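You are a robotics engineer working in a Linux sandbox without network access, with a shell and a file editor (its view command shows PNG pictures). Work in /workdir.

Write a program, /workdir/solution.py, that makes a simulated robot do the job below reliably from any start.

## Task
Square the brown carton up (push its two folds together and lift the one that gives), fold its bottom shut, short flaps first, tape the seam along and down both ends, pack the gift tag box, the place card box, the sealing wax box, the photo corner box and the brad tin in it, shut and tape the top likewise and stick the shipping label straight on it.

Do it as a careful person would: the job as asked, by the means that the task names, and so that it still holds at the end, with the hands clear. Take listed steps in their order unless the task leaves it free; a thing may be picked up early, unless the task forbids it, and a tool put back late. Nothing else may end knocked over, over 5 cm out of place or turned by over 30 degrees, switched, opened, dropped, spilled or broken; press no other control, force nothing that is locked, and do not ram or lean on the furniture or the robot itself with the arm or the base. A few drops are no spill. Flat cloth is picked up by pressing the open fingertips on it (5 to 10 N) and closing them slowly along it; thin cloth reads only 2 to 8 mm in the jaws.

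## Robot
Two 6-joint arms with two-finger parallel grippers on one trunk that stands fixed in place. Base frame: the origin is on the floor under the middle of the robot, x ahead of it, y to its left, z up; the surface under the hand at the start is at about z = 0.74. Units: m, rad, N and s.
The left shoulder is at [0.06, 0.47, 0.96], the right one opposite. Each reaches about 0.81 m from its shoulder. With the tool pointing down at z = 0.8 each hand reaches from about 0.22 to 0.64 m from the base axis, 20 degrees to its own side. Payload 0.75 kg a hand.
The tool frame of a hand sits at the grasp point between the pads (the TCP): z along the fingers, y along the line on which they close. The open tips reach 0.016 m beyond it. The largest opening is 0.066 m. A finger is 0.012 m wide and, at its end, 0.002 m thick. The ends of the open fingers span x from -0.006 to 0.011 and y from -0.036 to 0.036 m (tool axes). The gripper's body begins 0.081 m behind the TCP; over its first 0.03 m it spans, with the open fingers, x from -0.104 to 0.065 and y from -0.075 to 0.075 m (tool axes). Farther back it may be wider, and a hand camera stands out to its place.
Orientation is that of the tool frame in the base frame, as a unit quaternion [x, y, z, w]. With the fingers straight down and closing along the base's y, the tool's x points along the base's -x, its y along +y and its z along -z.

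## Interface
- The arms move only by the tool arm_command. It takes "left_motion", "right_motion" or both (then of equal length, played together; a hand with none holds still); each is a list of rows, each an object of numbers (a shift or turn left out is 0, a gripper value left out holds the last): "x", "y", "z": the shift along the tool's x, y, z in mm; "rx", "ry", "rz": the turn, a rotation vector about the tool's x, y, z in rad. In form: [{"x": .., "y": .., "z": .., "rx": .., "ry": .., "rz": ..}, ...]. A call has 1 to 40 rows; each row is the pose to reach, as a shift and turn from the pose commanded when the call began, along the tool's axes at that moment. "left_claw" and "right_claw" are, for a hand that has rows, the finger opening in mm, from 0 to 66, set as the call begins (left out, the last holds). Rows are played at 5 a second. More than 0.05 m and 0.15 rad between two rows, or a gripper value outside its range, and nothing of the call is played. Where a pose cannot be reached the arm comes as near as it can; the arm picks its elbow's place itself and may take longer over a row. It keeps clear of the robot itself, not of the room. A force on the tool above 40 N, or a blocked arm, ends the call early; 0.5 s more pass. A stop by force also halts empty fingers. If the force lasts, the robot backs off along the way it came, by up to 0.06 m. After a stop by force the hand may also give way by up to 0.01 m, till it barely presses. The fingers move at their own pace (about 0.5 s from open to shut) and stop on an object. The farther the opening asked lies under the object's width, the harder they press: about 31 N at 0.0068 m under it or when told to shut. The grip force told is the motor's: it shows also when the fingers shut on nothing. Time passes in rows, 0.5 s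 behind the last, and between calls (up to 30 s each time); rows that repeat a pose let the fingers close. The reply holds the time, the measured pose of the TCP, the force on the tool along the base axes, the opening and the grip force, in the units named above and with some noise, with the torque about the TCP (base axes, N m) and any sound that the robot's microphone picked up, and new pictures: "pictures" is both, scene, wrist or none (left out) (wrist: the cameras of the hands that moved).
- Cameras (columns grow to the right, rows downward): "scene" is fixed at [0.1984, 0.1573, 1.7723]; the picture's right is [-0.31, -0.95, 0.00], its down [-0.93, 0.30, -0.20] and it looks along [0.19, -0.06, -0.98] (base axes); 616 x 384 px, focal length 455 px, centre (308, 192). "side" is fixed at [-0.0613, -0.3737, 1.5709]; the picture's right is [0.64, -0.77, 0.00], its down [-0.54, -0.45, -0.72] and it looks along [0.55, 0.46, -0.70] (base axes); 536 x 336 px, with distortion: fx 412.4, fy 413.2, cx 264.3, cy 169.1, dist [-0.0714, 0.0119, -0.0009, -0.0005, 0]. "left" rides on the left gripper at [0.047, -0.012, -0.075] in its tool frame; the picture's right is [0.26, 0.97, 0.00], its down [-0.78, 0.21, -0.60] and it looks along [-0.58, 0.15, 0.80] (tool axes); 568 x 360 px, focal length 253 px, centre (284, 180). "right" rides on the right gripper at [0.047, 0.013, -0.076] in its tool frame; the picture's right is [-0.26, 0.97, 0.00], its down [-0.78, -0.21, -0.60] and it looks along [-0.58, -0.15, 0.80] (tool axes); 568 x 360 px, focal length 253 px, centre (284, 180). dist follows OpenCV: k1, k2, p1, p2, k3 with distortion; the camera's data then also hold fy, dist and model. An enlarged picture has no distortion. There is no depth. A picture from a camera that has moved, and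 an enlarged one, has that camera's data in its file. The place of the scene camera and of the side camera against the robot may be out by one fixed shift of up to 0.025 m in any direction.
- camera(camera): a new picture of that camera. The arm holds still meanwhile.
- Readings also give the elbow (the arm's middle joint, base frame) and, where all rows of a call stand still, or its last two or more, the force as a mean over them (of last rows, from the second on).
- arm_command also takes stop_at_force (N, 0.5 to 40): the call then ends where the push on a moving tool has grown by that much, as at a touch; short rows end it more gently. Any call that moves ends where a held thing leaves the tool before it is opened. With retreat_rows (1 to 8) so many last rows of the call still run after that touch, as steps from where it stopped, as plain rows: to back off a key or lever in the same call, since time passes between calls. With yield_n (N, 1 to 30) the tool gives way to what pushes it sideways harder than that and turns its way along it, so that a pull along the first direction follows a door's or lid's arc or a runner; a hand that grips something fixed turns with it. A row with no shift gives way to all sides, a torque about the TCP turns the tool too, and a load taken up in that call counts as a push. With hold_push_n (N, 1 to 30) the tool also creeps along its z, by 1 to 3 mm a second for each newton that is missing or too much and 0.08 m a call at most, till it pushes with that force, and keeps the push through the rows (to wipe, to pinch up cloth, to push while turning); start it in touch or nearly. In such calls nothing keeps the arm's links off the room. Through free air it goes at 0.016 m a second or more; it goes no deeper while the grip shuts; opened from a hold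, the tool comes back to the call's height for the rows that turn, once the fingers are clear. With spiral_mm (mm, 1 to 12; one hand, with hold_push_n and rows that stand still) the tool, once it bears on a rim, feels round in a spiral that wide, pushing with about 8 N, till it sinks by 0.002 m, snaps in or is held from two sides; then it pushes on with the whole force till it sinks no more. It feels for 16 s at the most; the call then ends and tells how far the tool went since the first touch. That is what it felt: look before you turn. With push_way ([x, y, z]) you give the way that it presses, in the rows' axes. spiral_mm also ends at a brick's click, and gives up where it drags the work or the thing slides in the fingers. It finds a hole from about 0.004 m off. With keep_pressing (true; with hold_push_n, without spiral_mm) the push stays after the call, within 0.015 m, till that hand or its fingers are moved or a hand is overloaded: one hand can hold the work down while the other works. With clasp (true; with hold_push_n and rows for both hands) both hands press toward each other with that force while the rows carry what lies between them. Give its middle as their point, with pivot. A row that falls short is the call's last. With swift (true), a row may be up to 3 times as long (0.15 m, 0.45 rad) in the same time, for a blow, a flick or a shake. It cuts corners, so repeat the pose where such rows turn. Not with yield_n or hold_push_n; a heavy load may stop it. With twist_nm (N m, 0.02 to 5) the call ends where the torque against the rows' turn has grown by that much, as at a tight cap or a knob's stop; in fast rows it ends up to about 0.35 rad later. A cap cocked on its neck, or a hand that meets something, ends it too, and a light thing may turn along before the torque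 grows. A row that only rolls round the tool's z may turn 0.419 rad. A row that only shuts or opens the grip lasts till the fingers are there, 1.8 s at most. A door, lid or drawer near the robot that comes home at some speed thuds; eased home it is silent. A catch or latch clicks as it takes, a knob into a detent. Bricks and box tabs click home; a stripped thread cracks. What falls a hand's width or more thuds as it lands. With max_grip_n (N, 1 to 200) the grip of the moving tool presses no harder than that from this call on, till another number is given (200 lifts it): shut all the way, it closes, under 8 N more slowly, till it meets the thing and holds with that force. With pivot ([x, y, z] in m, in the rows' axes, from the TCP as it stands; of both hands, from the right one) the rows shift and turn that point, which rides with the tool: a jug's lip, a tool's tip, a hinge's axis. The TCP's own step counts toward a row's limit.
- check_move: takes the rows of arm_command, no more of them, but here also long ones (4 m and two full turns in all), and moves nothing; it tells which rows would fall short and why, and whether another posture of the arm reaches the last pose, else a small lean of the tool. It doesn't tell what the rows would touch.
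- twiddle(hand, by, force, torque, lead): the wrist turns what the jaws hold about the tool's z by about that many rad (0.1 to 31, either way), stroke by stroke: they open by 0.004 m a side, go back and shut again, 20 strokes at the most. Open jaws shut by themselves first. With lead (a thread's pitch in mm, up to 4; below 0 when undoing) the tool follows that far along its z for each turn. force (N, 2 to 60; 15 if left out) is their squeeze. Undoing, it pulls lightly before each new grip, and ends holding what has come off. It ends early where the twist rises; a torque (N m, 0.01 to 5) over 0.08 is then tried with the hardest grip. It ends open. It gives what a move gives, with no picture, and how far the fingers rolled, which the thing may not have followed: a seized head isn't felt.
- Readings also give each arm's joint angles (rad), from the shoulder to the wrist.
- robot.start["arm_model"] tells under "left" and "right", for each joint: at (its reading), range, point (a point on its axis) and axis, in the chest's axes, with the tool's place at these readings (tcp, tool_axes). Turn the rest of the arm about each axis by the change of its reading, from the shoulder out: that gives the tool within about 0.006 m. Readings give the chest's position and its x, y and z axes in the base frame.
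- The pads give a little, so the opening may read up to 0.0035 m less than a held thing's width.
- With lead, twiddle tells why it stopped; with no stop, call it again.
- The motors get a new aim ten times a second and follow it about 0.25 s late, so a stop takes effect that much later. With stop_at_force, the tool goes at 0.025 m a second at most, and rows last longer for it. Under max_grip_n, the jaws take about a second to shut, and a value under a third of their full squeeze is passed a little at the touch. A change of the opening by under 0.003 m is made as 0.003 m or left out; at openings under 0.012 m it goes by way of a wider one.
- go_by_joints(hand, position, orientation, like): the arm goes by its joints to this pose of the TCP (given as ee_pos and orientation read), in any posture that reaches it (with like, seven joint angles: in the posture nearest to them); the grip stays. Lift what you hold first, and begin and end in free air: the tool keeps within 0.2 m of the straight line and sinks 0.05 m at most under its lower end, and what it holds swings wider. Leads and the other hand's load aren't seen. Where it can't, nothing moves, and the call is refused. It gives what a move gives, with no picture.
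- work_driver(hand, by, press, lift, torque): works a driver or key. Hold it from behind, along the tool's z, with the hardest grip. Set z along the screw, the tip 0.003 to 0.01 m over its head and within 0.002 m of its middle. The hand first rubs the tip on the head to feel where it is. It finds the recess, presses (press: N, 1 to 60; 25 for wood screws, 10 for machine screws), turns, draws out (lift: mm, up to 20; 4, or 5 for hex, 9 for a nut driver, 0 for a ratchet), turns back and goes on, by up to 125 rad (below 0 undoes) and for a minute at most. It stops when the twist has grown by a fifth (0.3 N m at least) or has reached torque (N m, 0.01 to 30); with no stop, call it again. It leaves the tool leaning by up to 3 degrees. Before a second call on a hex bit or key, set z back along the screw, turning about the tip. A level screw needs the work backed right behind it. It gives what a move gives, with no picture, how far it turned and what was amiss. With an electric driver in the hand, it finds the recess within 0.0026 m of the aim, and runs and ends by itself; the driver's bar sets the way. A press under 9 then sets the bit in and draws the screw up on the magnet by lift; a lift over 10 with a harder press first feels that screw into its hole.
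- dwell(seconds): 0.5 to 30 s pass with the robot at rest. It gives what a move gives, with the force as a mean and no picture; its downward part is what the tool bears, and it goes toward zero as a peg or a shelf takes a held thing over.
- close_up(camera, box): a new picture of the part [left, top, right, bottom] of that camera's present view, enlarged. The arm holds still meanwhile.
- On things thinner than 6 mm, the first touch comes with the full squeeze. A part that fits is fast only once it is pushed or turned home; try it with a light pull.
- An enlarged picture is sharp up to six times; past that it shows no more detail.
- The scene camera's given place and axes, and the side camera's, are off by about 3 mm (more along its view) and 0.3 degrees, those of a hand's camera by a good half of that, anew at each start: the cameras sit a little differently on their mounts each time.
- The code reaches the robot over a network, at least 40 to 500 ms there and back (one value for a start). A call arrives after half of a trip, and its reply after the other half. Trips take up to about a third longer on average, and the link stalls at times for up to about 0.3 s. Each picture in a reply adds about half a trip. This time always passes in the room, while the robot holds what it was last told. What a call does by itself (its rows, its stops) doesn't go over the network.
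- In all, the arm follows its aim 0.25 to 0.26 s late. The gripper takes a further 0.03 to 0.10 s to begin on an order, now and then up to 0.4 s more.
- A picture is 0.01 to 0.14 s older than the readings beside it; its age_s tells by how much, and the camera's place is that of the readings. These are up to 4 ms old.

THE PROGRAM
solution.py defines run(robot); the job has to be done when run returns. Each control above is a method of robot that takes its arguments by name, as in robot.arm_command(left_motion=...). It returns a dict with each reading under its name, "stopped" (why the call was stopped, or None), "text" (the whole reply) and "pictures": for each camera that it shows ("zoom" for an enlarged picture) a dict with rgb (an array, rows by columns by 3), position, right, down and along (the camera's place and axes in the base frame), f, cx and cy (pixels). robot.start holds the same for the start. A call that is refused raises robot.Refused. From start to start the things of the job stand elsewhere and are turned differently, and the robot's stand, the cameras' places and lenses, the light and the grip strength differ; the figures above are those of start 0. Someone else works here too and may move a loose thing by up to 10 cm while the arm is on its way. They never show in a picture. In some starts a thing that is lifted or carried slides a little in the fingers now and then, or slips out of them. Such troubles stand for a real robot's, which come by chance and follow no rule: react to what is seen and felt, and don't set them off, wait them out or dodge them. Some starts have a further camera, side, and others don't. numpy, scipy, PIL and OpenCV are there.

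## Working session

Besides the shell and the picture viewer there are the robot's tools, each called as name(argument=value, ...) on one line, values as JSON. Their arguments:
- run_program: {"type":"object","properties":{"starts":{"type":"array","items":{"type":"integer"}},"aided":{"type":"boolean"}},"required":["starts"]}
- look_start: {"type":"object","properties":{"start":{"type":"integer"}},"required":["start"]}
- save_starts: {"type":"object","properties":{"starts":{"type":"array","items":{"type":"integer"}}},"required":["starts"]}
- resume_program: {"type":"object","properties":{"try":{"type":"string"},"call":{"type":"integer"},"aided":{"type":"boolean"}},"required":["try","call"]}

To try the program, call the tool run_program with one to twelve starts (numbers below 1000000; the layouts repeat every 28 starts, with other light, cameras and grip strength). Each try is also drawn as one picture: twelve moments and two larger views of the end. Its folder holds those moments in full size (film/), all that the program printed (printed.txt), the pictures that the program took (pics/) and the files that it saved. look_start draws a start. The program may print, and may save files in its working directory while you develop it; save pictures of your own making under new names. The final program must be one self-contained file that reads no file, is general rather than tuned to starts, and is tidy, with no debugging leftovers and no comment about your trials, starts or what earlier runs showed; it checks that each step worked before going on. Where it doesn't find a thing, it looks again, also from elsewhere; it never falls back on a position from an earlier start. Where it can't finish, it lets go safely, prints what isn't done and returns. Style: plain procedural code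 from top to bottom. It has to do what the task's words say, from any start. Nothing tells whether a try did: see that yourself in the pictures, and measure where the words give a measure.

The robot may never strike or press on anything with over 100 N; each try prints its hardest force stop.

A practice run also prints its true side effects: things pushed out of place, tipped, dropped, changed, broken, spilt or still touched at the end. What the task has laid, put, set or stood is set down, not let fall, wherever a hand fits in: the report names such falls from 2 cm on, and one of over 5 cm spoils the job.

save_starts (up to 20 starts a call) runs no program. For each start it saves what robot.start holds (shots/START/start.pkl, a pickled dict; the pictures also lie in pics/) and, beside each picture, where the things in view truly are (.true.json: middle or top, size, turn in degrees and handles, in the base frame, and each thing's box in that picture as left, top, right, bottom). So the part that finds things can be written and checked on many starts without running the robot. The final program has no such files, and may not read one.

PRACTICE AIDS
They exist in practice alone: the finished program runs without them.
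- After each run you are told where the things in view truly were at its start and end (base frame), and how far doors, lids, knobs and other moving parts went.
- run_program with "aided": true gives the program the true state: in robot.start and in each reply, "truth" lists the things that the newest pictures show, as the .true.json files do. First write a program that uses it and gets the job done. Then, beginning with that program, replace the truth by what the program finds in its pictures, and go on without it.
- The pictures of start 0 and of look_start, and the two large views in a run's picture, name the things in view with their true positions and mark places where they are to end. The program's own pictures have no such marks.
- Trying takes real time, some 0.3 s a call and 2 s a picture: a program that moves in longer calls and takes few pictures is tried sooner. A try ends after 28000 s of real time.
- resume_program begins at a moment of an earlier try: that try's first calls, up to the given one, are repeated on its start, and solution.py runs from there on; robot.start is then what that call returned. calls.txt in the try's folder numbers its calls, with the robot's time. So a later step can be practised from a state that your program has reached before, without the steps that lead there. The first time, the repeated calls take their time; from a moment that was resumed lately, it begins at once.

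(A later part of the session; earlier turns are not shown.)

```bash
cd /workdir; cat dev/steps.py; cat dev/off.py; cat sh
```

```text
from lib import *
def reyaw(c, th, c1, th1):
    def H(c, th, back=0.0, up=0.0):
        R = tool(th + 180, 45, 0)
        return shift(tip(c - 0.075 * azv(th - 90) + 0.075 * azv(th) + 0.04 * Z, R), -back * R[:, 2] + up * Z)
    swing(left=H(c, th, 0.03, 0.07), left_claw=40); go(left=H(c, th), step=0.015); settle('left'); claw(left=0, hold=3); rep('pinch', 'left')
    go(left=[H(c + (c1 - c) * t, th + (th1 - th) * t) for t in np.linspace(0, 1, 10)], step=0.01, turn=0.05); settle('left')
    claw(left=30); go(left=H(c1, th1, 0.03, 0.07), step=0.02)
def longflaps(c, th):
    n = azv(th - 90)
    def at(d, z, tilt=48): return {h: tip(c + s * n * d + Z * z, tool(th - 65 + 90 * (1 + s), tilt, 0)) for h, s in SIDE.items()}
    def both(b, r=0.058, t=0.004):
        b *= D2R
        return at(0.075 - r * np.sin(b) + t * np.cos(b), r * np.cos(b) + t * np.sin(b))
    swing(**at(0.12, 0.12), left_claw=0, right_claw=0)
    go(**at(0.10, 0.058)); pair(both, range(0, 96, 5), step=0.01)
    pair(both, range(90, 19, -10), step=0.02)
    go(**{h: shift(aim(h), Z * 0.05 + SIDE[h] * Y * 0.04) for h in SIDE})
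def pickgun(g, th, delta=4):
    u = -azv(g['yaw']); R = frame(-Z, u)
    W = pose(np.array(g['handles'][0]) - R @ [0.235, 0.033, 0], R)
    S['gun'] = gun_grip(delta, 0.18, 0.026); S['flip'] = True; K = inv(S['gun']); G = W @ K; p = G[:3, 3]
    swing(right=shift(G, Z * 0.08), right_claw=50); go(right=G, step=0.015); settle('right')
    claw(right=0, hold=4)
    def raised(gam, yaw=0, up=0):
        Rg = rot(Z, yaw * D2R) @ R @ rot(Y, gam * D2R)
        T = pose([0, 0, 0], Rg) @ K
        low = (Rg @ [-0.0125, 0, 0.029])[2]
        return pose(np.r_[p[:2], 0.739 + T[2, 3] - low + up], T[:3, :3])
    push('right', [0, 0, 3.0], [0, 0, 0], 'load')
    go(right=[raised(a) for a in range(0, 61, 5)], step=0.015)
    push('right', [0, 0, 4.2], S['gun'][:3, :3] @ [0.133, 0.045, 0] + S['gun'][:3, 3], 'load')
    go(right=[raised(60, -15, 0.07)] + [raised(60 + 30 * min(1, 1.5 * t), -15 + (th - 255 - g['yaw']) * t, 0.09) for t in np.linspace(0, 1, 12)]); snap(p + Z * 0.2, 0.25); print('turned', gun_in_hand(), S['q']['right'])

def hold(c, th, s, z): return tip(c + s * azv(th) + z * Z, tool(th + 180, 45, 0))
def taping_q(T): return ik('right', T, True)
def swap(to):
    q = ik('right', pose(np.array([0.06, -0.47, 1.21]) + 0.42 * azv(22) + 0.1998 * azv(48), frame(azv(48), -Z)))
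    q[3:] = 1.57, 0.45, -1.57
    for s in (1, -1) if to < 0 else (-1, 1): swing(right=q * [1, 1, 1, 1, s, 1])
def putgun(g, th):
    R = frame(-Z, -azv(g['yaw'])); W = pose(np.array(g['handles'][0]) - R @ [0.235, 0.033, 0], R)
    K = inv(S['gun']); p = (W @ K)[:3, 3]
    def raised(gam, yaw=0, up=0):
        Rg = rot(Z, yaw * D2R) @ R @ rot(Y, gam * D2R)
        T = pose([0, 0, 0], Rg) @ K
        low = (Rg @ [-0.0125, 0, 0.029])[2]
        return pose(np.r_[p[:2], 0.739 + T[2, 3] - low + up], T[:3, :3])
    way = [raised(60, -15, 0.07)] + [raised(60 + 30 * min(1, 1.5 * t), -15 + (th - 255 - g['yaw']) * t, 0.09) for t in np.linspace(0, 1, 12)]
    q = best_q('right', raised(0))
    for T in [raised(a) for a in range(0, 61, 5)] + way: q = solve('right', T, q)
    print('end q', q)
    swap(1); swing(right=q); go(right=way[::-1]); go(right=raised(60, 0, 0.003), step=0.015)
    push('right', [0, 0, 3.0], [0, 0, 0], 'load')
    go(right=[raised(a) for a in range(60, -1, -5)], step=0.015)
    push('right', [0, 0, 0], [0, 0, 0], 'load'); claw(right=50); go(right=shift(aim('right'), 0.09 * Z))
def twotip(c, th, c1, th1, z):
    def H(c, th, gap, up=0): return {h: tip(np.r_[c[:2], z + up] + s * (0.1135 + gap) * azv(th), tool(-90 * s + 0.4 * (th - 90), 45, 0)) for h, s in SIDE.items()}
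    swing(**H(c, th, 0.03, 0.1), left_claw=0, right_claw=0); go(**H(c, th, 0.02)); go(**H(c, th, -0.006), step=0.006)
    pair(H, [(c + (c1 - c) * t, th + (th1 - th) * t, -0.006) for t in np.linspace(0, 1, 12)], step=0.01); go(**H(c1, th1, 0.025), step=0.01); go(**H(c1, th1, 0.04, 0.1))
def flip(P, th, P1, th1, top):
    def H(P, th, t, gap=-0.008): return {h: clasp_pose(h, P, azv(th), rot(azv(th), t * D2R) @ azv(th - 90), 10, gap) for h in SIDE}
    swing(**H(P + 0.12 * Z, th, 0, 0.04), left_claw=46, right_claw=46); go(**H(P, th, 0, 0.02)); settle('left', 'right'); go(**H(P, th, 0), step=0.005)
    A, B = np.r_[P[:2], top], np.r_[P1[:2], top]
    pair(H, [(A, th, 0)] + [(A + (B - A) * t / 90, th + (th1 - th) * t / 90, t) for t in range(5, 91, 5)], step=0.015); snap(B, 0.22)
    go(**H(P1, th1, 90), step=0.008); go(**H(P1, th1, 90, 0.025), step=0.008); go(**H(P1 + 0.13 * Z, th1, 90, 0.05)); snap(B, 0.22)
def body_of(name): 
    t = things()[name]; return np.array(t['centre']), t['yaw'], t['size']
def packone(name, c, th, L, W, base, off, tilt, fall):
    p, yaw, size = body_of(name); az = (yaw + 90 + 90) % 180 - 90; h = size[2]; w = min(size[:2])
    a, n = azv(th), azv(th - 90); grip = h - 0.012
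    A = tip(np.r_[p[:2], 0.745 + grip] + off * azv(az), tool(az, tilt, 0))
    swing(left=shift(A, 0.08 * Z), left_claw=min(66, w * 1000 + 16)); go(left=A, step=0.015); settle('left'); claw(left=0, hold=3)
    B = lambda l, z: tip(np.r_[c[:2], z] + l * a + (W + off) * n, tool(th - 90, tilt, 0))
    go(left=shift(A, (0.94 - 0.745) * Z)); go(left=B(0, 0.945 + grip)); z = base + fall + grip
    go(left=[B(0, z + 0.03), B(L, z + 0.025), B(L, z)], step=0.015); settle('left'); snap(np.r_[c[:2], 0.85], 0.15); rep(name, 'left')
    claw(left=min(66, w * 1000 + 8)); go(left=[B(L, z + 0.02), B(0, z + 0.035), B(0, 0.96)], step=0.02)
import sys, pickle, glob, time
from PIL import Image
for _f in sorted(glob.glob('/workdir/src/p*.py')): exec(compile(open(_f).read(), _f, 'exec'))
np.set_printoptions(precision=4, suppress=True, linewidth=200)
for h in SIDE: ARM[h] = dict(offset=np.zeros(6), q=HOME.copy(), way=np.zeros(6), bias=np.zeros(6), lag=LAG.copy(), seen=[], load=NO_FORCE, push=NO_FORCE, held=np.zeros((0, 3)), opening=0.066)
DBG = False
def conv(name, shot, q=None):
    p = dict(camera=name, rgb=shot['rgb'], f=shot['f'], centre=np.array([shot['cx'], shot['cy']]) - 0.5, told=pose(shot['position'], frame(shot['along'], np.asarray(shot['right']))), joints=q)
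    CAMERA.setdefault(name, dict(error=np.eye(4), balance=None)); p['pose'] = camera_pose(p); return p
def save(im, f='/workdir/tmp/a.png'): Image.fromarray(np.ascontiguousarray(im)).save(f)
def tile(ims, cols, w=380):
    ims = [cv2.resize(i, (w, int(w * 0.625)), interpolation=cv2.INTER_AREA) for i in ims]; ims += [ims[0] * 0] * (-len(ims) % cols)
    return np.vstack([np.hstack(ims[k:k + cols]) for k in range(0, len(ims), cols)])
def calib(run, views=None, verbose=True):
    CAMERA.clear()
    for h in SIDE: ARM[h]['offset'] = np.zeros(6); MOUNT[h] = np.eye(4)
    d = pickle.load(open(run + '/data.pkl', 'rb')); t = time.time()
    P = {k: conv('scene', d[k]) for k in ('scene', 'mat', 'gun', 'tray')}; CAMERA['scene']['whole'] = P['scene']
    V = [conv(h, s, q) for i, (h, q, s) in enumerate(d['views']) if views is None or i % 6 in views]
    balance_on_mat([P['mat']])
    for h in SIDE: balance_on_mat([v for v in V if v['camera'] == h])
    mat = find_mat(P['scene'])
    for v in V + [P['mat']]: v['marks'] = grid_marks(v)
    R = {h: calibrate_arm(h, [v for v in V if v['camera'] == h], mat) for h in SIDE}
    grid = join_arms({h: R[h][0] for h in SIDE}); s = calibrate_scene(P['mat'], V, mat, grid)
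    for p in P.values(): p['pose'] = camera_pose(p)
    if verbose:
        print(run[5:], 'L', np.round(ARM['left']['offset'] / DEG, 1), 'R', np.round(ARM['right']['offset'] / DEG, 1), 'grid', np.round(grid % 0.05 * 1000, 1), 'apart', np.round(wrap(R['left'][0] - R['right'][0], .05) * 1000), 'scene', np.round((P['mat']['pose'] - P['mat']['told'])[:3, 3] * 1000), round(s, 2), 'good', [int(R[h][1]) for h in SIDE], 't%.0f' % (time.time() - t))
    return d, P, V, grid
def rect(p, z, x0, x1, y0, y1, res=0.0005, grid=0.02):
    xs = np.arange(x1, x0, -res); ys = np.arange(y1, y0, -res)
    u = project(p, corners(xs, ys, (z,))).reshape(len(xs), len(ys), 2).astype(np.float32)
    im = cv2.remap(p['rgb'], u[..., 0], u[..., 1], cv2.INTER_CUBIC)
    for x in np.arange(np.ceil(x0 / grid) * grid, x1, grid) if grid else []:
        r = int(round((x1 - x) / res)); im[r:r + 1, ::5] = (255, 255, 0); cv2.putText(im, f'{x:.2f}', (0, r), 0, 0.35, (255, 255, 0))
    for y in np.arange(np.ceil(y0 / grid) * grid, y1, grid) if grid else []:
        c = int(round((y1 - y) / res)); im[::5, c:c + 1] = (255, 255, 0); cv2.putText(im, f'{y:.2f}', (c, 10), 0, 0.3, (255, 255, 0))
    return im
#!/usr/bin/env python3
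"./sh run [first [last [cols [width]]]] : montage of show_*.jpg -> tmp/a.png"
import sys, glob, numpy as np, cv2
a = sys.argv[1:]; ims = []
for r in a[0].split(','):
    f = sorted(glob.glob(f'/workdir/runs/{r}*/show_*.jpg')); ims += f[int(a[1]) if len(a) > 1 else 0:(int(a[2]) or None) if len(a) > 2 else None]
cols = int(a[3]) if len(a) > 3 else 4; w = int(a[4]) if len(a) > 4 else 380
ims = [cv2.resize(cv2.imread(f), (w, int(w * .625)), interpolation=cv2.INTER_AREA) for f in ims]; print(len(ims)); ims += [ims[0] * 0] * (-len(ims) % cols)
cv2.imwrite('/workdir/tmp/a.png', np.vstack([np.hstack(ims[k:k + cols]) for k in range(0, len(ims), cols)]))
```

```bash
cd /workdir; ls runs | tail -45 | tr '\n' ' '; echo; for r in 062 078 082; do echo "== $r"; cat runs/${r}_start5/solution.py | grep -v "^import\|^sys.path" | cut -c1-260; done
```

```text
063_start5 064_start5 065_start5 066_start5 067_start5 068_start5 069_start5 070_start5 071_start5 072_start5 073_start5 074_start5 075_start5 076_start5 077_start5 078_start5 079_start5 080_start5 081_start5 082_start5 083_start5 084_start5 085_start5 086_start5 087_start5 088_start19 088_start8 089_start19 089_start8 090_start19 090_start8 091_start17 091_start8 092_start8 093_start8 094_start17 094_start8 095_start17 095_start8 096_start17 097_start17 098_start17 098_start8 099_start17 099_start21 
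== 062
from steps import *
def run(robot):
    restore(robot, '036_start5', 'yawed'); sync()
    c, th = carton(); c[2] = 0.913
    reyaw(c, th, np.array([0.42, -0.005, 0.913]), 142); snap(c, 0.2); print('reyaw', c, th, carton()); flaps()
    c, th = carton(); c[2] = 0.913
    longflaps(c, th)
    swing(left=pose([0.35, 0.3, 1.05], DOWN), right=pose([0.33, -0.3, 1.0], DOWN))
    snap([0.45, -0.1, 0.85], 0.3); g = things()['blue tape gun']; print('long', carton()); flaps()
    c, th = carton(); c[2] = 0.913
    mark('long')
    pickgun(g, th)
    mark('gun')
    finish()
== 078
from steps import *
def run(robot):
    restore(robot, '074_start5', 'held2')
    c, th = carton(); c[2] = 0.9135; a = azv(th); n = azv(th - 90); c -= 0.003 * a; cam = c + 0.11 * a - 0.02 * Z
    G = lambda s, z, lean: gun_pose(c + s * a + z * Z, th, lean)
    go(right=G(0.112, 0.0125, 25), step=0.004); L = 64
    push('right', 0 * Z, roller()); go(right=[G(0.13, 0.012, 35), G(0.133, 0.0, L), G(0.128, 0.0, L)], step=0.005)
    push('right', -3 * a, roller())
    go(right=[G(0.126, 0.0, L)] + [G(0.126 - 0.03 * t, -0.014 * t, L) for t in np.linspace(0.1, 1, 8)], step=0.01)
    gunlook('down', c, th, cam, 0.08, cams=('scene',)); print(S['gun'][:3, 3], gun_in_hand())
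    push('right', 0 * a, roller()); go(right=G(0.14, -0.045, 50), step=0.006)
    go(right=[G(*v) for v in ((0.15, -0.05, 25), (0.17, -0.05, 10), (0.2, 0.0, 10), (0.15, 0.09, 10), (0.02, 0.09, 0))], step=0.012)
    gunlook('end', c, th, cam, 0.06, cams=('scene',))
    finish()
== 082
from steps import *
def run(robot):
    restore(robot, '081_start5', 'up')
    c, th = np.array([0.4345, 0.089, 0.835]), 89; T0 = things()
    import steps
    steps.body_of = lambda n: (np.array(T0[n]['centre']), T0[n]['yaw'], T0[n]['size'])
    def tell(): 
        d = things(); print({n.split()[0]: (np.round((np.array(t['centre']) - [c[0], c[1], 0]) * 1000).tolist(), t['yaw'], t['tilt']) for n, t in d.items() if n.endswith(('box', 'tin')) and t['centre'][1] < 0.22}, d['brown carton']['centre'], d['brown carton']
    for name, L, W, base, off, tilt, fall in (('place card box', -0.031, 0.010, 0.748, 0.027, 18, 0.012), ('gift tag box', 0.030, 0.012, 0.748, 0.025, 18, 0.012), ('sealing wax box', 0, 0.003, 0.776, 0.028, 10, 0.006),
                                              ('photo corner box', 0, -0.022, 0.80, 0.02, 0, 0.005), ('brad tin', 0, 0.035, 0.80, 0.0, 0, 0.005)):
        packone(name, c, th, L, W, base, off, tilt, fall); swing(left=pose([0.33, 0.45, 1.0], DOWN)); snap(c, 0.13, cams=('scene',)); tell()
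    mark('packed')
    def ends(y, z, w=0.066):
        a = azv(th); n = azv(th - 90)
        return {h: tip(c + s * a * (y + w / 2) + 0.02 * n + Z * z, tool(th - 90, 10, 0)) for h, s in SIDE.items()}
    swing(**ends(0.16, 0.11), left_claw=66, right_claw=66)
    go(**ends(0.135, 0.045))
    pair(ends, [(0.11 - 0.042 * np.sin(b * D2R) + 0.008 * np.cos(b * D2R), 0.042 * np.cos(b * D2R) + 0.004) for b in range(0, 131, 10)], step=0.008)
    go(**ends(0.108 - 0.033, -0.025)); settle('left', 'right')
    claw(left=14, right=14); claw(left=8, right=8); snap(c, 0.17); flaps('8', 'top')
    claw(left=66, right=66); go(**ends(0.108 - 0.033, 0.11)); swing(right=pose([0.3, -0.35, 1.05], DOWN), left=pose([0.33, 0.45, 1.0], DOWN)); snap(c, 0.13, cams=('scene',)); flaps('rel', 'top'); tell()
    mark('creased')
    finish()
```

```bash
cd /workdir; for r in 070 074 083 086 087; do echo "== $r"; cat runs/${r}_start5/solution.py | grep -v "^import\|^sys.path" | cut -c1-260; done; grep -n "def gun_grip" -A22 dev/lib.py
```

```text
== 070
from steps import *
def run(robot):
    restore(robot, '068_start5', 'wall')
    c, th = carton(); c[2] = 0.9135; a = azv(th); c -= 0.003 * a; cam = c - 0.10 * a - 0.01 * Z
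    G = lambda s, z, lean: gun_pose(c + s * a + z * Z, th, lean)
    gunlook('start', c, th, cam)
    push('right', 4 * a, roller())
    for z in (0.01, 0.02, 0.03, 0.04):
        go(right=G(-0.126, z, -58), step=0.004); gunlook(z, c, th, cam, 0.09)
    push('right', 0 * a, roller()); go(right=G(-0.11, 0.035, -10), step=0.01); gunlook('air', c, th, cam, 0.09, update=True)
    go(right=G(-0.11, 0.0125, -10), step=0.005); gunlook('land', c, th, cam, 0.09)
    push('right', -8 * Z, roller()); go(right=[G(-0.105, 0.0125, -10), G(-0.04, 0.0125, -10)], step=0.008); gunlook('top', c, th, cam, 0.12, update=True)
    push('left', 0 * Z); go(left=[hold(c, th, 0.04, 0.02), hold(c, th, 0.06, 0.1)]); swing(left=pose([0.35, 0.35, 1.05], DOWN)); gunlook('free', c, th, c, 0.17); flaps()
    go(right=G(0.1, 0.0125, -10), step=0.008); gunlook('end', c, th, c, 0.17, update=True); flaps()
    mark('end')
    finish()
== 074
from steps import *
def run(robot):
    restore(robot, '071_start5', 'end')
    c, th = carton(); c[2] = 0.9135; a = azv(th); n = azv(th - 90); c -= 0.003 * a; cam = c + 0.10 * a - 0.01 * Z
    G = lambda s, z, lean: gun_pose(c + s * a + z * Z, th, lean)
    push('right', -5 * Z, roller()); go(right=G(0.095, 0.0125, 20), step=0.008)
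    H = lambda z: tip(c - 0.03 * a + 0.05 * n + z * Z, tool(-85, 45, 0))
    swing(left=shift(H(0.05), 0.04 * n), left_claw=0); go(left=H(0.02)); push('left', [0, 0, -1]); go(left=H(0.003), step=0.01); push('left', [0, 0, -12]); go(left=H(0.003), hold=2); rep('hold', 'left')
    gunlook('held', c, th, c, 0.2, cams=('side', 'scene'))
    mark('held2')
    go(right=G(0.112, 0.0125, 25), step=0.004)
    push('right', 0 * Z, roller()); go(right=[G(0.13, 0.012, 35), G(0.133, -0.003, 58)], step=0.005); gunlook('round', c, th, cam, 0.08, cams=('scene',))
    go(right=G(0.126, -0.003, 62), step=0.003)
    for f, z in ((2, -0.004), (4, -0.01), (4.5, -0.03), (4.5, -0.055)):
        push('right', -f * a, roller()); go(right=G(0.126, z, 62), step=0.004); gunlook((f, z), c, th, cam, 0.08, cams=('scene',))
    mark('far')
    push('right', 0 * a, roller()); go(right=G(0.135, -0.055, 55), step=0.004)
    for s, z, l in ((0.14, -0.06, 40), (0.15, -0.065, 25), (0.17, -0.07, 10), (0.2, 0.0, 10), (0.15, 0.09, 10), (0.02, 0.09, 0)):
        go(right=G(s, z, l), step=0.008); gunlook((s, z, l), c, th, cam, 0.1, cams=('scene',))
    finish()
== 083
from steps import *
def run(robot):
    restore(robot, '080_start5', 'turned')
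    p = np.array([0.369, -0.425, 0.815])
    snap(p + [0.04, 0, 0], 0.08, cams=('side', 'scene'))
    print(things()['shipping label'])
    for az, tilt, d in ((60, 70, 0.06), (90, 80, 0.06)):
        R = tool(az, tilt, 0); swing(right=tip(p - d * R[:, 2] - 0.04 * azv(az) + 0.03 * Z, R), right_claw=60); snap(p, cams=('right',))
    finish()
== 086
from steps import *
def run(robot):
    restore(robot, '080_start5', 'back')
    cc, th = np.array([0.3942, -0.0243, 0.9135]), 139
    c = np.array([0.414, -0.425, 0.815]); d = 0
    def G(c, d, tilt=70, roll=0, up=0, back=0): return tip(c - 0.048 * azv(d) + 0.022 * azv(d - 90) + up * Z - back * azv(d + 65), tool(d + 65, tilt, -90 + roll))
    def look(tag, c, half=0.10):
        snap(c, half, cams=('side',)); t = things().get('shipping label'); print(tag, t and {k: v for k, v in t.items() if k not in ('name', 'box', 'size')}, carton()[0][:2], carton()[1])
    swing(right=G(c, d, up=0.1, back=0.05), right_claw=20); print(S['q']['right'])
    go(right=G(c, d, back=0.04), step=0.02); go(right=G(c, d), step=0.008); settle('right')
    claw(right=0, hold=3); go(right=[G(c, d, up=0.02), G(c + 0.02 * azv(d), d, up=0.06), G(c + 0.02 * azv(d), d, up=0.2)], step=0.01)
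    d1 = th - 180; c1 = cc + 0.015 * azv(d1 - 90)
    swing(right=G(c1, d1, 65, 0, 0.1)); look('over', c1 + 0.05 * Z); print(S['q']['right'])
    go(right=G(c1, d1, 65, -25, 0.08)); look('roll', c1 + 0.05 * Z)
    mark('over')
    go(right=G(c1, d1, 65, -20, 0.045), step=0.008); look('45', c1)
    go(right=G(c1, d1, 65, -10, 0.025), step=0.005); look('25', c1)
    go(right=G(c1, d1, 65, 0, 0.008), step=0.005); look('8', c1)
    mark('laid')
    H = lambda z: tip(c1 + 0.025 * azv(d1) + 0.015 * azv(d1 + 90) + z * Z, tool(-75, 40, 0))
    swing(left=shift(H(0.06), [0, 0.04, 0]), left_claw=0); go(left=H(0.02)); push('left', [0, 0, -1]); go(left=H(0.003), step=0.01); push('left', [0, 0, -8]); go(left=H(0.003), hold=2); look('pressed', c1)
    claw(right=12); look('open', c1)
    go(right=G(c1, d1, 65, 0, 0.012, 0.05), step=0.005); look('out', c1)
    mark('out')
    finish()
== 087
from steps import *
def run(robot):
    restore(robot, '086_start5', 'out')
    cc, th = np.array([0.3942, -0.025, 0.9135]), 138; c1 = np.array([0.385, -0.027, 0.9135]); a = azv(th); n = azv(th - 90)
    def look(tag, c, half=0.10):
        snap(c, half, cams=('side',)); t = things().get('shipping label'); print(tag, t and {k: v for k, v in t.items() if k not in ('name', 'box', 'size')}, carton()[0][:2], carton()[1])
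    push('left', [0, 0, 0]); go(left=shift(aim('left'), 0.04 * Z), right=shift(aim('right'), 0.05 * Z)); go(left=shift(aim('left'), [-0.05, 0.12, 0])); look('free', c1)
    H = lambda z: tip(cc + 0.085 * a + 0.045 * n + z * Z, tool(-70, 45, 0))
    go(left=H(0.03)); push('left', [0, 0, -1]); go(left=H(0.003), step=0.01); push('left', [0, 0, -10]); go(left=H(0.003), hold=2)
    W = lambda l, w, z: tip(c1 + l * a + w * n + z * Z, tool(75, 35, 90))
    swing(right=W(0, 0.03, 0.04), right_claw=0); print(S['q']['right']); go(right=W(0, 0.03, 0.003), step=0.01); push('right', [0, 0, -5])
    way = [W(0, 0.03, 0.002)]
    for i, w in enumerate((0.03, 0.015, 0, -0.015, -0.03)): way += [W(-0.05 * (-1) ** i, w, 0.002), W(0.05 * (-1) ** i, w, 0.002)]
    go(right=way[:5], step=0.015); look('half', c1); rep('', 'right'); go(right=way[5:], step=0.015); rep('', 'right')
    push('right', [0, 0, 0]); push('left', [0, 0, 0]); go(left=shift(aim('left'), 0.05 * Z), right=shift(aim('right'), 0.05 * Z)); go(left=shift(aim('left'), [0, 0.1, 0.05]), right=shift(aim('right'), [0, -0.15, 0.05])); look('done', c1)
    snap(c1, 0.08, cams=('scene',))
    finish()
203:def gun_grip(delta=20, u=0.176, t=0.026):
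204-    d = delta * D2R
205-    return inv(tip([u, 0.033, t], frame([-np.sin(d), 0, np.cos(d)], [-1, 0, 0])))
206-def roller(): return S['gun'][:3, 3]
207-def gunlook(tag, c, th, cam=None, half=0.12, update=False, cams=('side',)):
208-    snap(c if cam is None else cam, half, cams); old = S['gun']; g = gun_in_hand(); W = true('right') @ S['gun']; a = azv(th); n = azv(th - 90)
209-    print(tag, 'grip', g[1:], 'roller', np.round([(W[:3, 3] - c) @ v * 1000 for v in (a, n, Z)]), 'lean', round(np.degrees(np.arctan2(W[:3, 0] @ a, W[2, 0]))), 'skew', np.round(np.degrees([W[:3, 2] @ a, W[2, 2]])), 'w', round(S['r']['right_width']*1000,1), S['r']['right_grip_force'], carton()[0][:2], carton()[1])
210-    if not update: S['gun'] = old
211-_play = play
212-def play(qs, hold=0, **opts):
213-    for k in range(3):
214-        r = _play(qs, hold, **opts)
215-        for h in qs: S['log'].append((h, joints(h), force(h), np.array(S['r'][h + '_ft_torque']), S['play'][h].copy(), S['q'][h].copy()))
216-        if not r['stopped'] or 'stop_at_force' in opts: break
217-        h0 = next(iter(qs)); i = int(np.argmin([sum(np.abs(v[i] - S['q'][h]).sum() for h, v in qs.items()) for i in range(len(qs[h0]))]))
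218-        for h in qs: hop(h, qs[h][i])
219-        qs = {h: v[i:] for h, v in qs.items()}
220-    return r
221-def links(h,q):
222-    m=-SIDE[h]; A=rot(Z,m*q[0]); sh=np.array([0.06,0.47*SIDE[h],0.96]); e=sh+A@rot(Y,q[1]-1.3748)@X*0.3058
223-    B=A@rot(Y,q[1]+q[2]-np.pi/2); w=e+B@X*0.3; C=B@rot(X,m*q[3]); D=C@rot(Y,q[4]); R=D@rot(X,m*q[5])@R0
224-    return np.array([sh,sh,e,w,w,w]),np.array([m*Z,A@Y,A@Y,m*B@X,C@Y,m*D@X]),pose(w+R[:,2]*0.1998,R)
225-def torq(P,A,p,F): return np.einsum('ij,ij->i',np.cross(p-P,F),A)
```

```bash
cd /workdir; for r in 063 064 067 068 071; do echo "== $r"; cat runs/${r}_start5/solution.py | grep -v "^import\|^sys.path" | cut -c1-240; done; grep -n "def gun_pose" -A4 dev/lib.py; ls runs/099_start21 runs/099_start21/marks; tail -12 runs/099_start21/log.txt
```

```text
== 063
from steps import *
def run(robot):
    restore(robot, '062_start5', 'gun')
    snap([0.45, -0.1, 1.0], 0.25); gun_in_hand()
    c, th = carton(); c[2] = 0.9135; a = azv(th); cam = c - 0.12 * a - 0.02 * Z
    hold = lambda s, z: tip(c + s * a + z * Z, tool(th + 180, 40, 0))
    G = lambda s, z, lean: gun_pose(c + s * a + z * Z, th, lean)
    swing(left=hold(0.04, 0.09), left_claw=66); go(left=hold(0.04, 0.04)); go(left=hold(0.04, 0.0), step=0.01); push('left', [0, 0, -10]); go(left=hold(0.04, 0.0), hold=2)
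    go(right=gun_pose([0.52, -0.17, 0.99], th, 0)); print(S['q']['right'])
    swing(right=G(-0.17, 0.0, 0)); print(S['q']['right']); L = -58
    go(right=G(-0.15, -0.055, L)); gunlook('near', c, th, cam, update=True); flaps()
    c, th = carton(); c[2] = 0.9135; a = azv(th)
    go(right=G(-0.135, -0.055, L)); settle('right'); gunlook('near', c, th, cam, update=True)
    mark('held')
    for i, f in enumerate((2, 3, 3, 3, 3, 3)):
        push('right', f * a, roller()); go(right=G(-0.126, -0.055 + 0.01 * i, L), step=0.004); gunlook(f, c, th, cam, 0.08)
    mark('wall')
    finish()
== 064
from steps import *
def run(robot):
    restore(robot, '063_start5', 'held')
    c, th = carton(); c[2] = 0.9135; a = azv(th); c -= 0.003 * a; cam = c - 0.12 * a - 0.02 * Z
    G = lambda s, z, lean: gun_pose(c + s * a + z * Z, th, lean)
    L = -58
    print(robot.dwell(seconds=0.5)['text'])
    S['bias']['right'] *= 0
    go(right=G(-0.15, -0.075, L)); go(right=G(-0.133, -0.065, L), step=0.01); gunlook('near', c, th, cam, 0.08)
    for i, f in enumerate((3, 4, 5, 5, 5, 5)):
        push('right', f * a, roller()); go(right=G(-0.126, -0.06 + 0.01 * i, L), step=0.004); gunlook(f, c, th, cam, 0.08)
    mark('wall')
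    finish()
== 067
from steps import *
def run(robot):
    restore(robot, '062_start5', 'long')
    g = things()['blue tape gun'] if 'blue tape gun' in things() else None
    snap([0.45, -0.1, 0.85], 0.3); g = things()['blue tape gun']
    c, th = carton(); c[2] = 0.9135
    swing(left=hold(c, th, 0.04, 0.09), left_claw=66); go(left=hold(c, th, 0.04, 0.04)); push('left', [0, 0, -1]); go(left=hold(c, th, 0.04, 0.002), step=0.01); push('left', [0, 0, -10]); go(left=hold(c, th, 0.04, 0.002), hold=2)
    c1 = np.array([0.385, -0.035, 0.9135])
    go(left=hold(c1, th, 0.04, 0.002), step=0.01); snap(c, 0.2); print('dragged', carton()); flaps(); rep('', 'left')
    pickgun(g, th, 0)
    c, th = carton(); c[2] = 0.9135; a = azv(th); c -= 0.003 * a; cam = c - 0.12 * a - 0.02 * Z
    G = lambda s, z, lean: gun_pose(c + s * a + z * Z, th, lean)
    go(right=G(-0.19, 0.06, 0)); print(S['q']['right'])
    hop('right', taping_q(G(-0.18, 0.02, -15))); print(S['q']['right']); L = -58
    go(right=G(-0.15, -0.03, L)); gunlook('near', c, th, cam, update=True); flaps()
    go(right=G(-0.145, -0.075, L)); go(right=G(-0.135, -0.062, L), step=0.005); gunlook('near', c, th, cam); print(S['lag']['right'], loads('right', S['q']['right']))
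    mark('held')
    for i, f in enumerate((3, 4, 5, 5, 5, 5)):
        push('right', f * a, roller()); go(right=G(-0.126, -0.058 + 0.01 * i, L), step=0.004); gunlook(f, c, th, cam, 0.08)
    mark('wall')
    finish()
== 068
from steps import *
def run(robot):
    restore(robot, '036_start5', 'yawed'); sync()
    c, th = carton(); c[2] = 0.913
    reyaw(c, th, np.array([0.38, -0.035, 0.913]), 139); snap(c, 0.2); print('reyaw', c, th, carton())
    c, th = carton(); c[2] = 0.913
    longflaps(c, th)
    swing(left=pose([0.35, 0.3, 1.05], DOWN), right=pose([0.33, -0.3, 1.0], DOWN))
    snap([0.45, -0.1, 0.85], 0.3); g = things()['blue tape gun']; print('long', carton())
    mark('long')
    c, th = carton(); c[2] = 0.9135
    swing(left=hold(c, th, 0.04, 0.09), left_claw=66); go(left=hold(c, th, 0.04, 0.04)); push('left', [0, 0, -1]); go(left=hold(c, th, 0.04, 0.002), step=0.01); push('left', [0, 0, -10]); go(left=hold(c, th, 0.04, 0.002), hold=2)
    pickgun(g, th, 0)
    c, th = carton(); c[2] = 0.9135; a = azv(th); c -= 0.003 * a; cam = c - 0.12 * a - 0.02 * Z
    G = lambda s, z, lean: gun_pose(c + s * a + z * Z, th, lean)
    swap(-1); print(joints('right'))
    swing(right=taping_q(G(-0.18, 0.02, -15))); print(S['q']['right']); L = -58
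    go(right=G(-0.15, -0.03, L)); gunlook('near', c, th, cam, update=True); flaps()
    go(right=G(-0.145, -0.075, L)); go(right=G(-0.135, -0.062, L), step=0.005); gunlook('near', c, th, cam); print(S['lag']['right'], loads('right', S['q']['right']))
    mark('held')
    for i, f in enumerate((3, 4, 5, 5, 5, 5)):
        push('right', f * a, roller()); go(right=G(-0.126, -0.058 + 0.01 * i, L), step=0.004); gunlook(f, c, th, cam, 0.08)
    mark('wall')
    finish()
== 071
from steps import *
def run(robot):
    restore(robot, '068_start5', 'wall')
    c, th = carton(); c[2] = 0.9135; a = azv(th); c -= 0.003 * a; cam = c - 0.10 * a - 0.01 * Z
    G = lambda s, z, lean: gun_pose(c + s * a + z * Z, th, lean)
    push('right', 4 * a, roller())
    go(right=G(-0.126, 0.035, -58), step=0.005)
    push('right', 0 * a, roller()); go(right=G(-0.11, 0.035, 5), step=0.01); gunlook('air', c, th, cam, 0.09, update=True)
    go(right=G(-0.11, 0.0125, 5), step=0.005)
    push('right', -6 * Z, roller()); go(right=[G(-0.105, 0.0125, 5), G(-0.03, 0.0125, 5)], step=0.008); gunlook('top', c, th, cam, 0.12)
    push('left', 0 * Z); go(left=[hold(c, th, 0.04, 0.02), hold(c, th, 0.06, 0.1)]); swing(left=pose([0.35, 0.35, 1.05], DOWN))
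    mark('free')
    go(right=G(0.06, 0.0125, 10), step=0.008); gunlook('end', c, th, c, 0.17, update=True)
    mark('end')
    push('right', -2 * Z, roller()); go(right=G(0.10, 0.0125, 50), step=0.008); gunlook('lean', c, th, c + 0.1 * a, 0.12, cams=('side', 'scene'))
    push('right', 0 * Z, roller())
    for s, z in ((0.126, 0.0), (0.122, -0.015), (0.118, -0.03), (0.114, -0.05)):
        go(right=G(s, z, 58), step=0.004); gunlook((s, z), c, th, c + 0.1 * a, 0.12, cams=('side', 'scene'))
    mark('far')
    finish()
164:def gun_pose(p, th, lean):
165-    "tool pose with the roller's centre at p, travelling toward azimuth th, the handle leaning forward by lean"
166-    R = frame(azv(th - 90), Z * np.cos(lean * D2R) + azv(th) * np.sin(lean * D2R))
167-    return pose(np.asarray(p) - R @ S.get('roller', ROLLER), R)
168-def gunrep(tag):
--
179:def gun_pose(p, th, lean):
180-    return pose(p, frame(azv(th - 90), Z * np.cos(lean * D2R) + azv(th) * np.sin(lean * D2R))) @ inv(S['gun'])
181-def gun_in_hand():
182-    t = things()['blue tape gun']; T = inv(true('right'))
183-    c, h = [T[:3, :3] @ np.array(p) + T[:3, 3] for p in (t['centre'], t['handles'][0])]
runs/099_start21:
calls.txt
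film
film.png
log.txt
marks
moves.txt
pics
pics.pkl
printed.txt
show_001.jpg
show_002.jpg
show_003.jpg
show_004.jpg
show_005.jpg
show_006.jpg
show_007.jpg
show_008.jpg
show_009.jpg
show_010.jpg
show_011.jpg
show_012.jpg
show_013.jpg
show_014.jpg
show_015.jpg
show_016.jpg
show_017.jpg
show_018.jpg
show_019.jpg
show_020.jpg
show_021.jpg
show_022.jpg
solution.py

runs/099_start21/marks:
00065.7_look_round.pkl
00065.7_square_up.pkl
00168.4_stand_on_top.pkl
00210.5_end.pkl
 138 carton 25 lying [389  88] 185.2 [10 -5  1  4  0] m0.71 d [-18 -24] 
 146 carton 26 lying [400 104] 95.8 [82  1  6 -4  0] m0.90 d [0 0] 
 168 carton 27 lying [409  35] 95.8 [90  1  0 -4  0] m0.94 d [ 11 -80] 
 168 carton 27 lying [408  38] 95.5 [87  1  2 -3  0] m0.94 d [ 10 -77] 
 168 carton 27 lying [408  38] 95.2 [87  1  3 -3 -1] m0.94 d [ 10 -76] 
 168 carton 27 lying [409  38] 95.2 [86  2  5 -5  1] m0.93 d [ 10 -76] 
 168 carton 28 lying [409  35] 95.5 [90  3  0 -3  0] m0.94 d [0 0] 
 168 MARK stand_on_top call 94 real 88
 183 carton 29 lying [409  35] 95.8 [90  2  0 -5  0] m0.94 d [0 0] 
 210 carton 30 inverted [389 100] 92.8 [87  0  1  2  0] m0.89 d [-1 -1] 
 210 MARK end call 113 real 106
 210 DONE
```

View /workdir/start0/pics/000_scene.png

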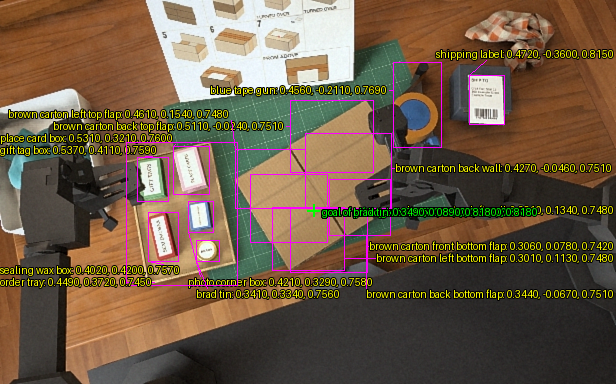

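```bash
cd /workdir; ls tmp | tr '\n' ' '; ls shots | tr '\n' ' '; ls -t tmp/*.py | head -5 | xargs -I{} sh -c 'echo "== {}"; head -30 {} | cut -c1-220'
```

```text
005_start13.fit 005_start5.fit a.png b.png c1.py c10.py c2.py c3.py c4.py c5.py c6.py c7.py c8.py c9.py collect.py collect2.py f1.py f2.py f3.py f4.py g1.py h1.py hull.pkl l1.py m.png m0.png m12.png m18.png m6.png plan1.py s1.py s2.py t1.py t2.py t3.py t4.py t5.py t6.py t7.py t8.py tab.py tab2.py v19.pkl v8.pkl z0.png z5.png 0 1 10 11 12 13 14 15 16 17 18 19 2 20 21 22 23 24 25 26 27 28 29 3 30 31 32 33 34 35 36 37 38 39 4 5 6 7 8 9 == tmp/plan1.py
import sys; sys.path.insert(0,'/workdir/dev')
from off import *
== tmp/h1.py
import sys; sys.path.insert(0,'/workdir/dev')
from off import *
ims=[]
for run,k in (('094_start17',23),('094_start8',22)):
    P=pickle.load(open(f'/workdir/runs/{run}/pics.pkl','rb')); p=P[k]; p['rgb']=cv2.imdecode(p['jpg'],1)
    s=2; im=cv2.resize(p['rgb'],None,fx=s,fy=s,interpolation=cv2.INTER_CUBIC)
    im=(255*(im/255.)**0.6).astype(np.uint8)
    for h in SIDE:
        T=p['tools'][h]; print(run,h,'tilt',np.round(np.degrees(np.arccos(-T[2,2]))),'az',np.round(bearing(T[:3,2])))
        for u in project(p,apply(T,corners((-0.022,0.022),(-0.075,-0.05,0.05,0.075),(-0.1,-0.072)))): cv2.circle(im,tuple((s*u+.5).astype(int)),2,(255,255,0),-1)
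        u=project(p,apply(T,FINGERTIP)); cv2.circle(im,tuple((s*u+.5).astype(int)),2,(255,0,255),-1)
    ims.append(im)
save(tile(ims,1,1000))
== tmp/s2.py
exec(open('/workdir/dev/off.py').read())
def outline(p,parts,im=None):
    im=p['rgb'].copy() if im is None else im; L=paint(p,parts); e=(cv2.dilate(L,np.ones((2,2),np.uint8))!=cv2.erode(L,np.ones((2,2),np.uint8))); im[e]=(255,0,255); return im
ims=[]
for st in ('19','8'):
    d,P,V,g=calib('runs/089_start'+st,verbose=False); mat=STATE['mat']=find_mat(P['scene']); STATE['taped']=0; BLOCKS.clear(); print(mat)
    for n,pic,guess,reach,sw in [('tape gun','gun',(mat[0],mat[1]-0.25,0),0.15,40),('label','gun',(mat[0]-0.05,mat[1]-0.42,0),0.17,48)]+[(n,'tray',(mat[0]-0.04,mat[1]+0.345,0),0.2,40) for n in list(ITEMS)+['tray']]:
        t=time.time(); s,m=find(n,P[pic],guess,reach,sw); remember(n,s); print(n,np.round(s,4),round(m,2),d['truth'].get(n,{}).get('centre'),'%.1f'%(time.time()-t))
        P[pic]['show']=outline(P[pic],[(k,apply(placed(s),q)) for k,q in shape_of(n)[0]],P[pic].get('show'))
    t=time.time(); x,m=fit_carton([P['mat']],'flat',np.array([*mat,90,90,0,0,0,0.]),0.2,42); print(x,m,time.time()-t)
    find_leaflet(); print(BLOCKS['leaflet'][0])
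    c=card_clue(P['mat']); ims+=[P['gun']['show'],P['tray']['show'],outline(P['mat'],carton_parts('flat',x),np.dstack([(c*120+128).astype(np.uint8)]*3))]
save(tile(ims,3,500))
== tmp/s1.py
exec(open('/workdir/dev/off.py').read())
import json
def shot(i):
    CAMERA.clear(); s=pickle.load(open(f'shots/{i}/start.pkl','rb')); p=conv('scene',s['pictures']['scene']); balance_on_mat([p])
    d=json.load(open(f'shots/{i}/pics/000_scene.true.json')); d={t['name']:t for t in (d if isinstance(d,list) else d['things'])}
    return p,d
if __name__=='__main__':
    R={}; crops=[]
    for i in range(40):
        p,d=shot(i); c=colours(p,0.5); row=[]
        for n in ('gift tag box','place card box','sealing wax box','photo corner box','brad tin','shipping label','blue tape gun'):
            if n not in d: continue
            l,t,r,b=[int(round(v)) for v in d[n]['box']]; R.setdefault(n,[]).append(c[:,max(t,0):b,max(l,0):r].reshape(3,-1))
    ims=[]
    for n,v in R.items():
        v=np.hstack(v); H=np.histogram2d(v[1],v[0],bins=100,range=[[-1.5,1.5],[-1.5,1.5]])[0]; im=np.clip(np.log1p(H)/np.log1p(H.max())*255,0,255).astype(np.uint8); im=cv2.resize(cv2.applyColorMap(im,cv2.COLORMAP_INFERNO
        for k in range(0,300,50): im[k,::4]=150; im[::4,k]=150
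        cv2.putText(im,n,(2,12),0,0.45,(255,255,255)); ims.append(im)
    ims.append(ims[0]*0); save(np.vstack([np.hstack(ims[:4]),np.hstack(ims[4:])]))
== tmp/c7.py
exec(open('/workdir/dev/off.py').read())
for st in ('19','8'):
    d,P,V,grid=calib('runs/089_start'+st); print([np.round(turn_of(MOUNT[h][:3,:3])/DEG,2) for h in SIDE],[np.round((apply(MOUNT[h],SHOULDER[h])-SHOULDER[h])*1000,1) for h in SIDE],[np.round(CAMERA[h]['error'][:3,3]*1000
    D=pickle.load(open(f'runs/090_start{st}/data.pkl','rb')); E=[]
    for h,q,s,way in D['views']:
        v=conv(h,s,q); v['marks']=grid_marks(v,1500)
        if len(v['marks'][0])<200: continue
        sort_marks(v,D['mat'][:2]); told=v['told'].copy(); C0=camera_pose(v); T=forward(h,q+ARM[h]['offset'])
        def m(x): v['told']=told@pose(x[:3],turn_by(x[3:])); return line_misses(v,grid)
        x=np.zeros(6)
        for s in (4,2,1,0.5): x=adjust(m,x,np.array([.02]*3+[.05]*3),s)
        e=np.abs(m(x)); C=camera_pose(v)
        if np.median(e)<0.3: E.append((C@inverse(C0)@T-T)[:3,3]*1000)
    print(len(E),'tcp err med',np.round(np.median(np.abs(E),0),2),'p90',np.round(np.percentile(np.abs(E),90,0),2),'mean',np.round(np.mean(E,0),2))
    print([(len(v['lines'][1]),round(float(np.median(np.abs(line_misses(v,grid)))),2),round(float(np.mean(np.abs(line_misses(v,grid))<0.6)),2)) for v in V])
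```

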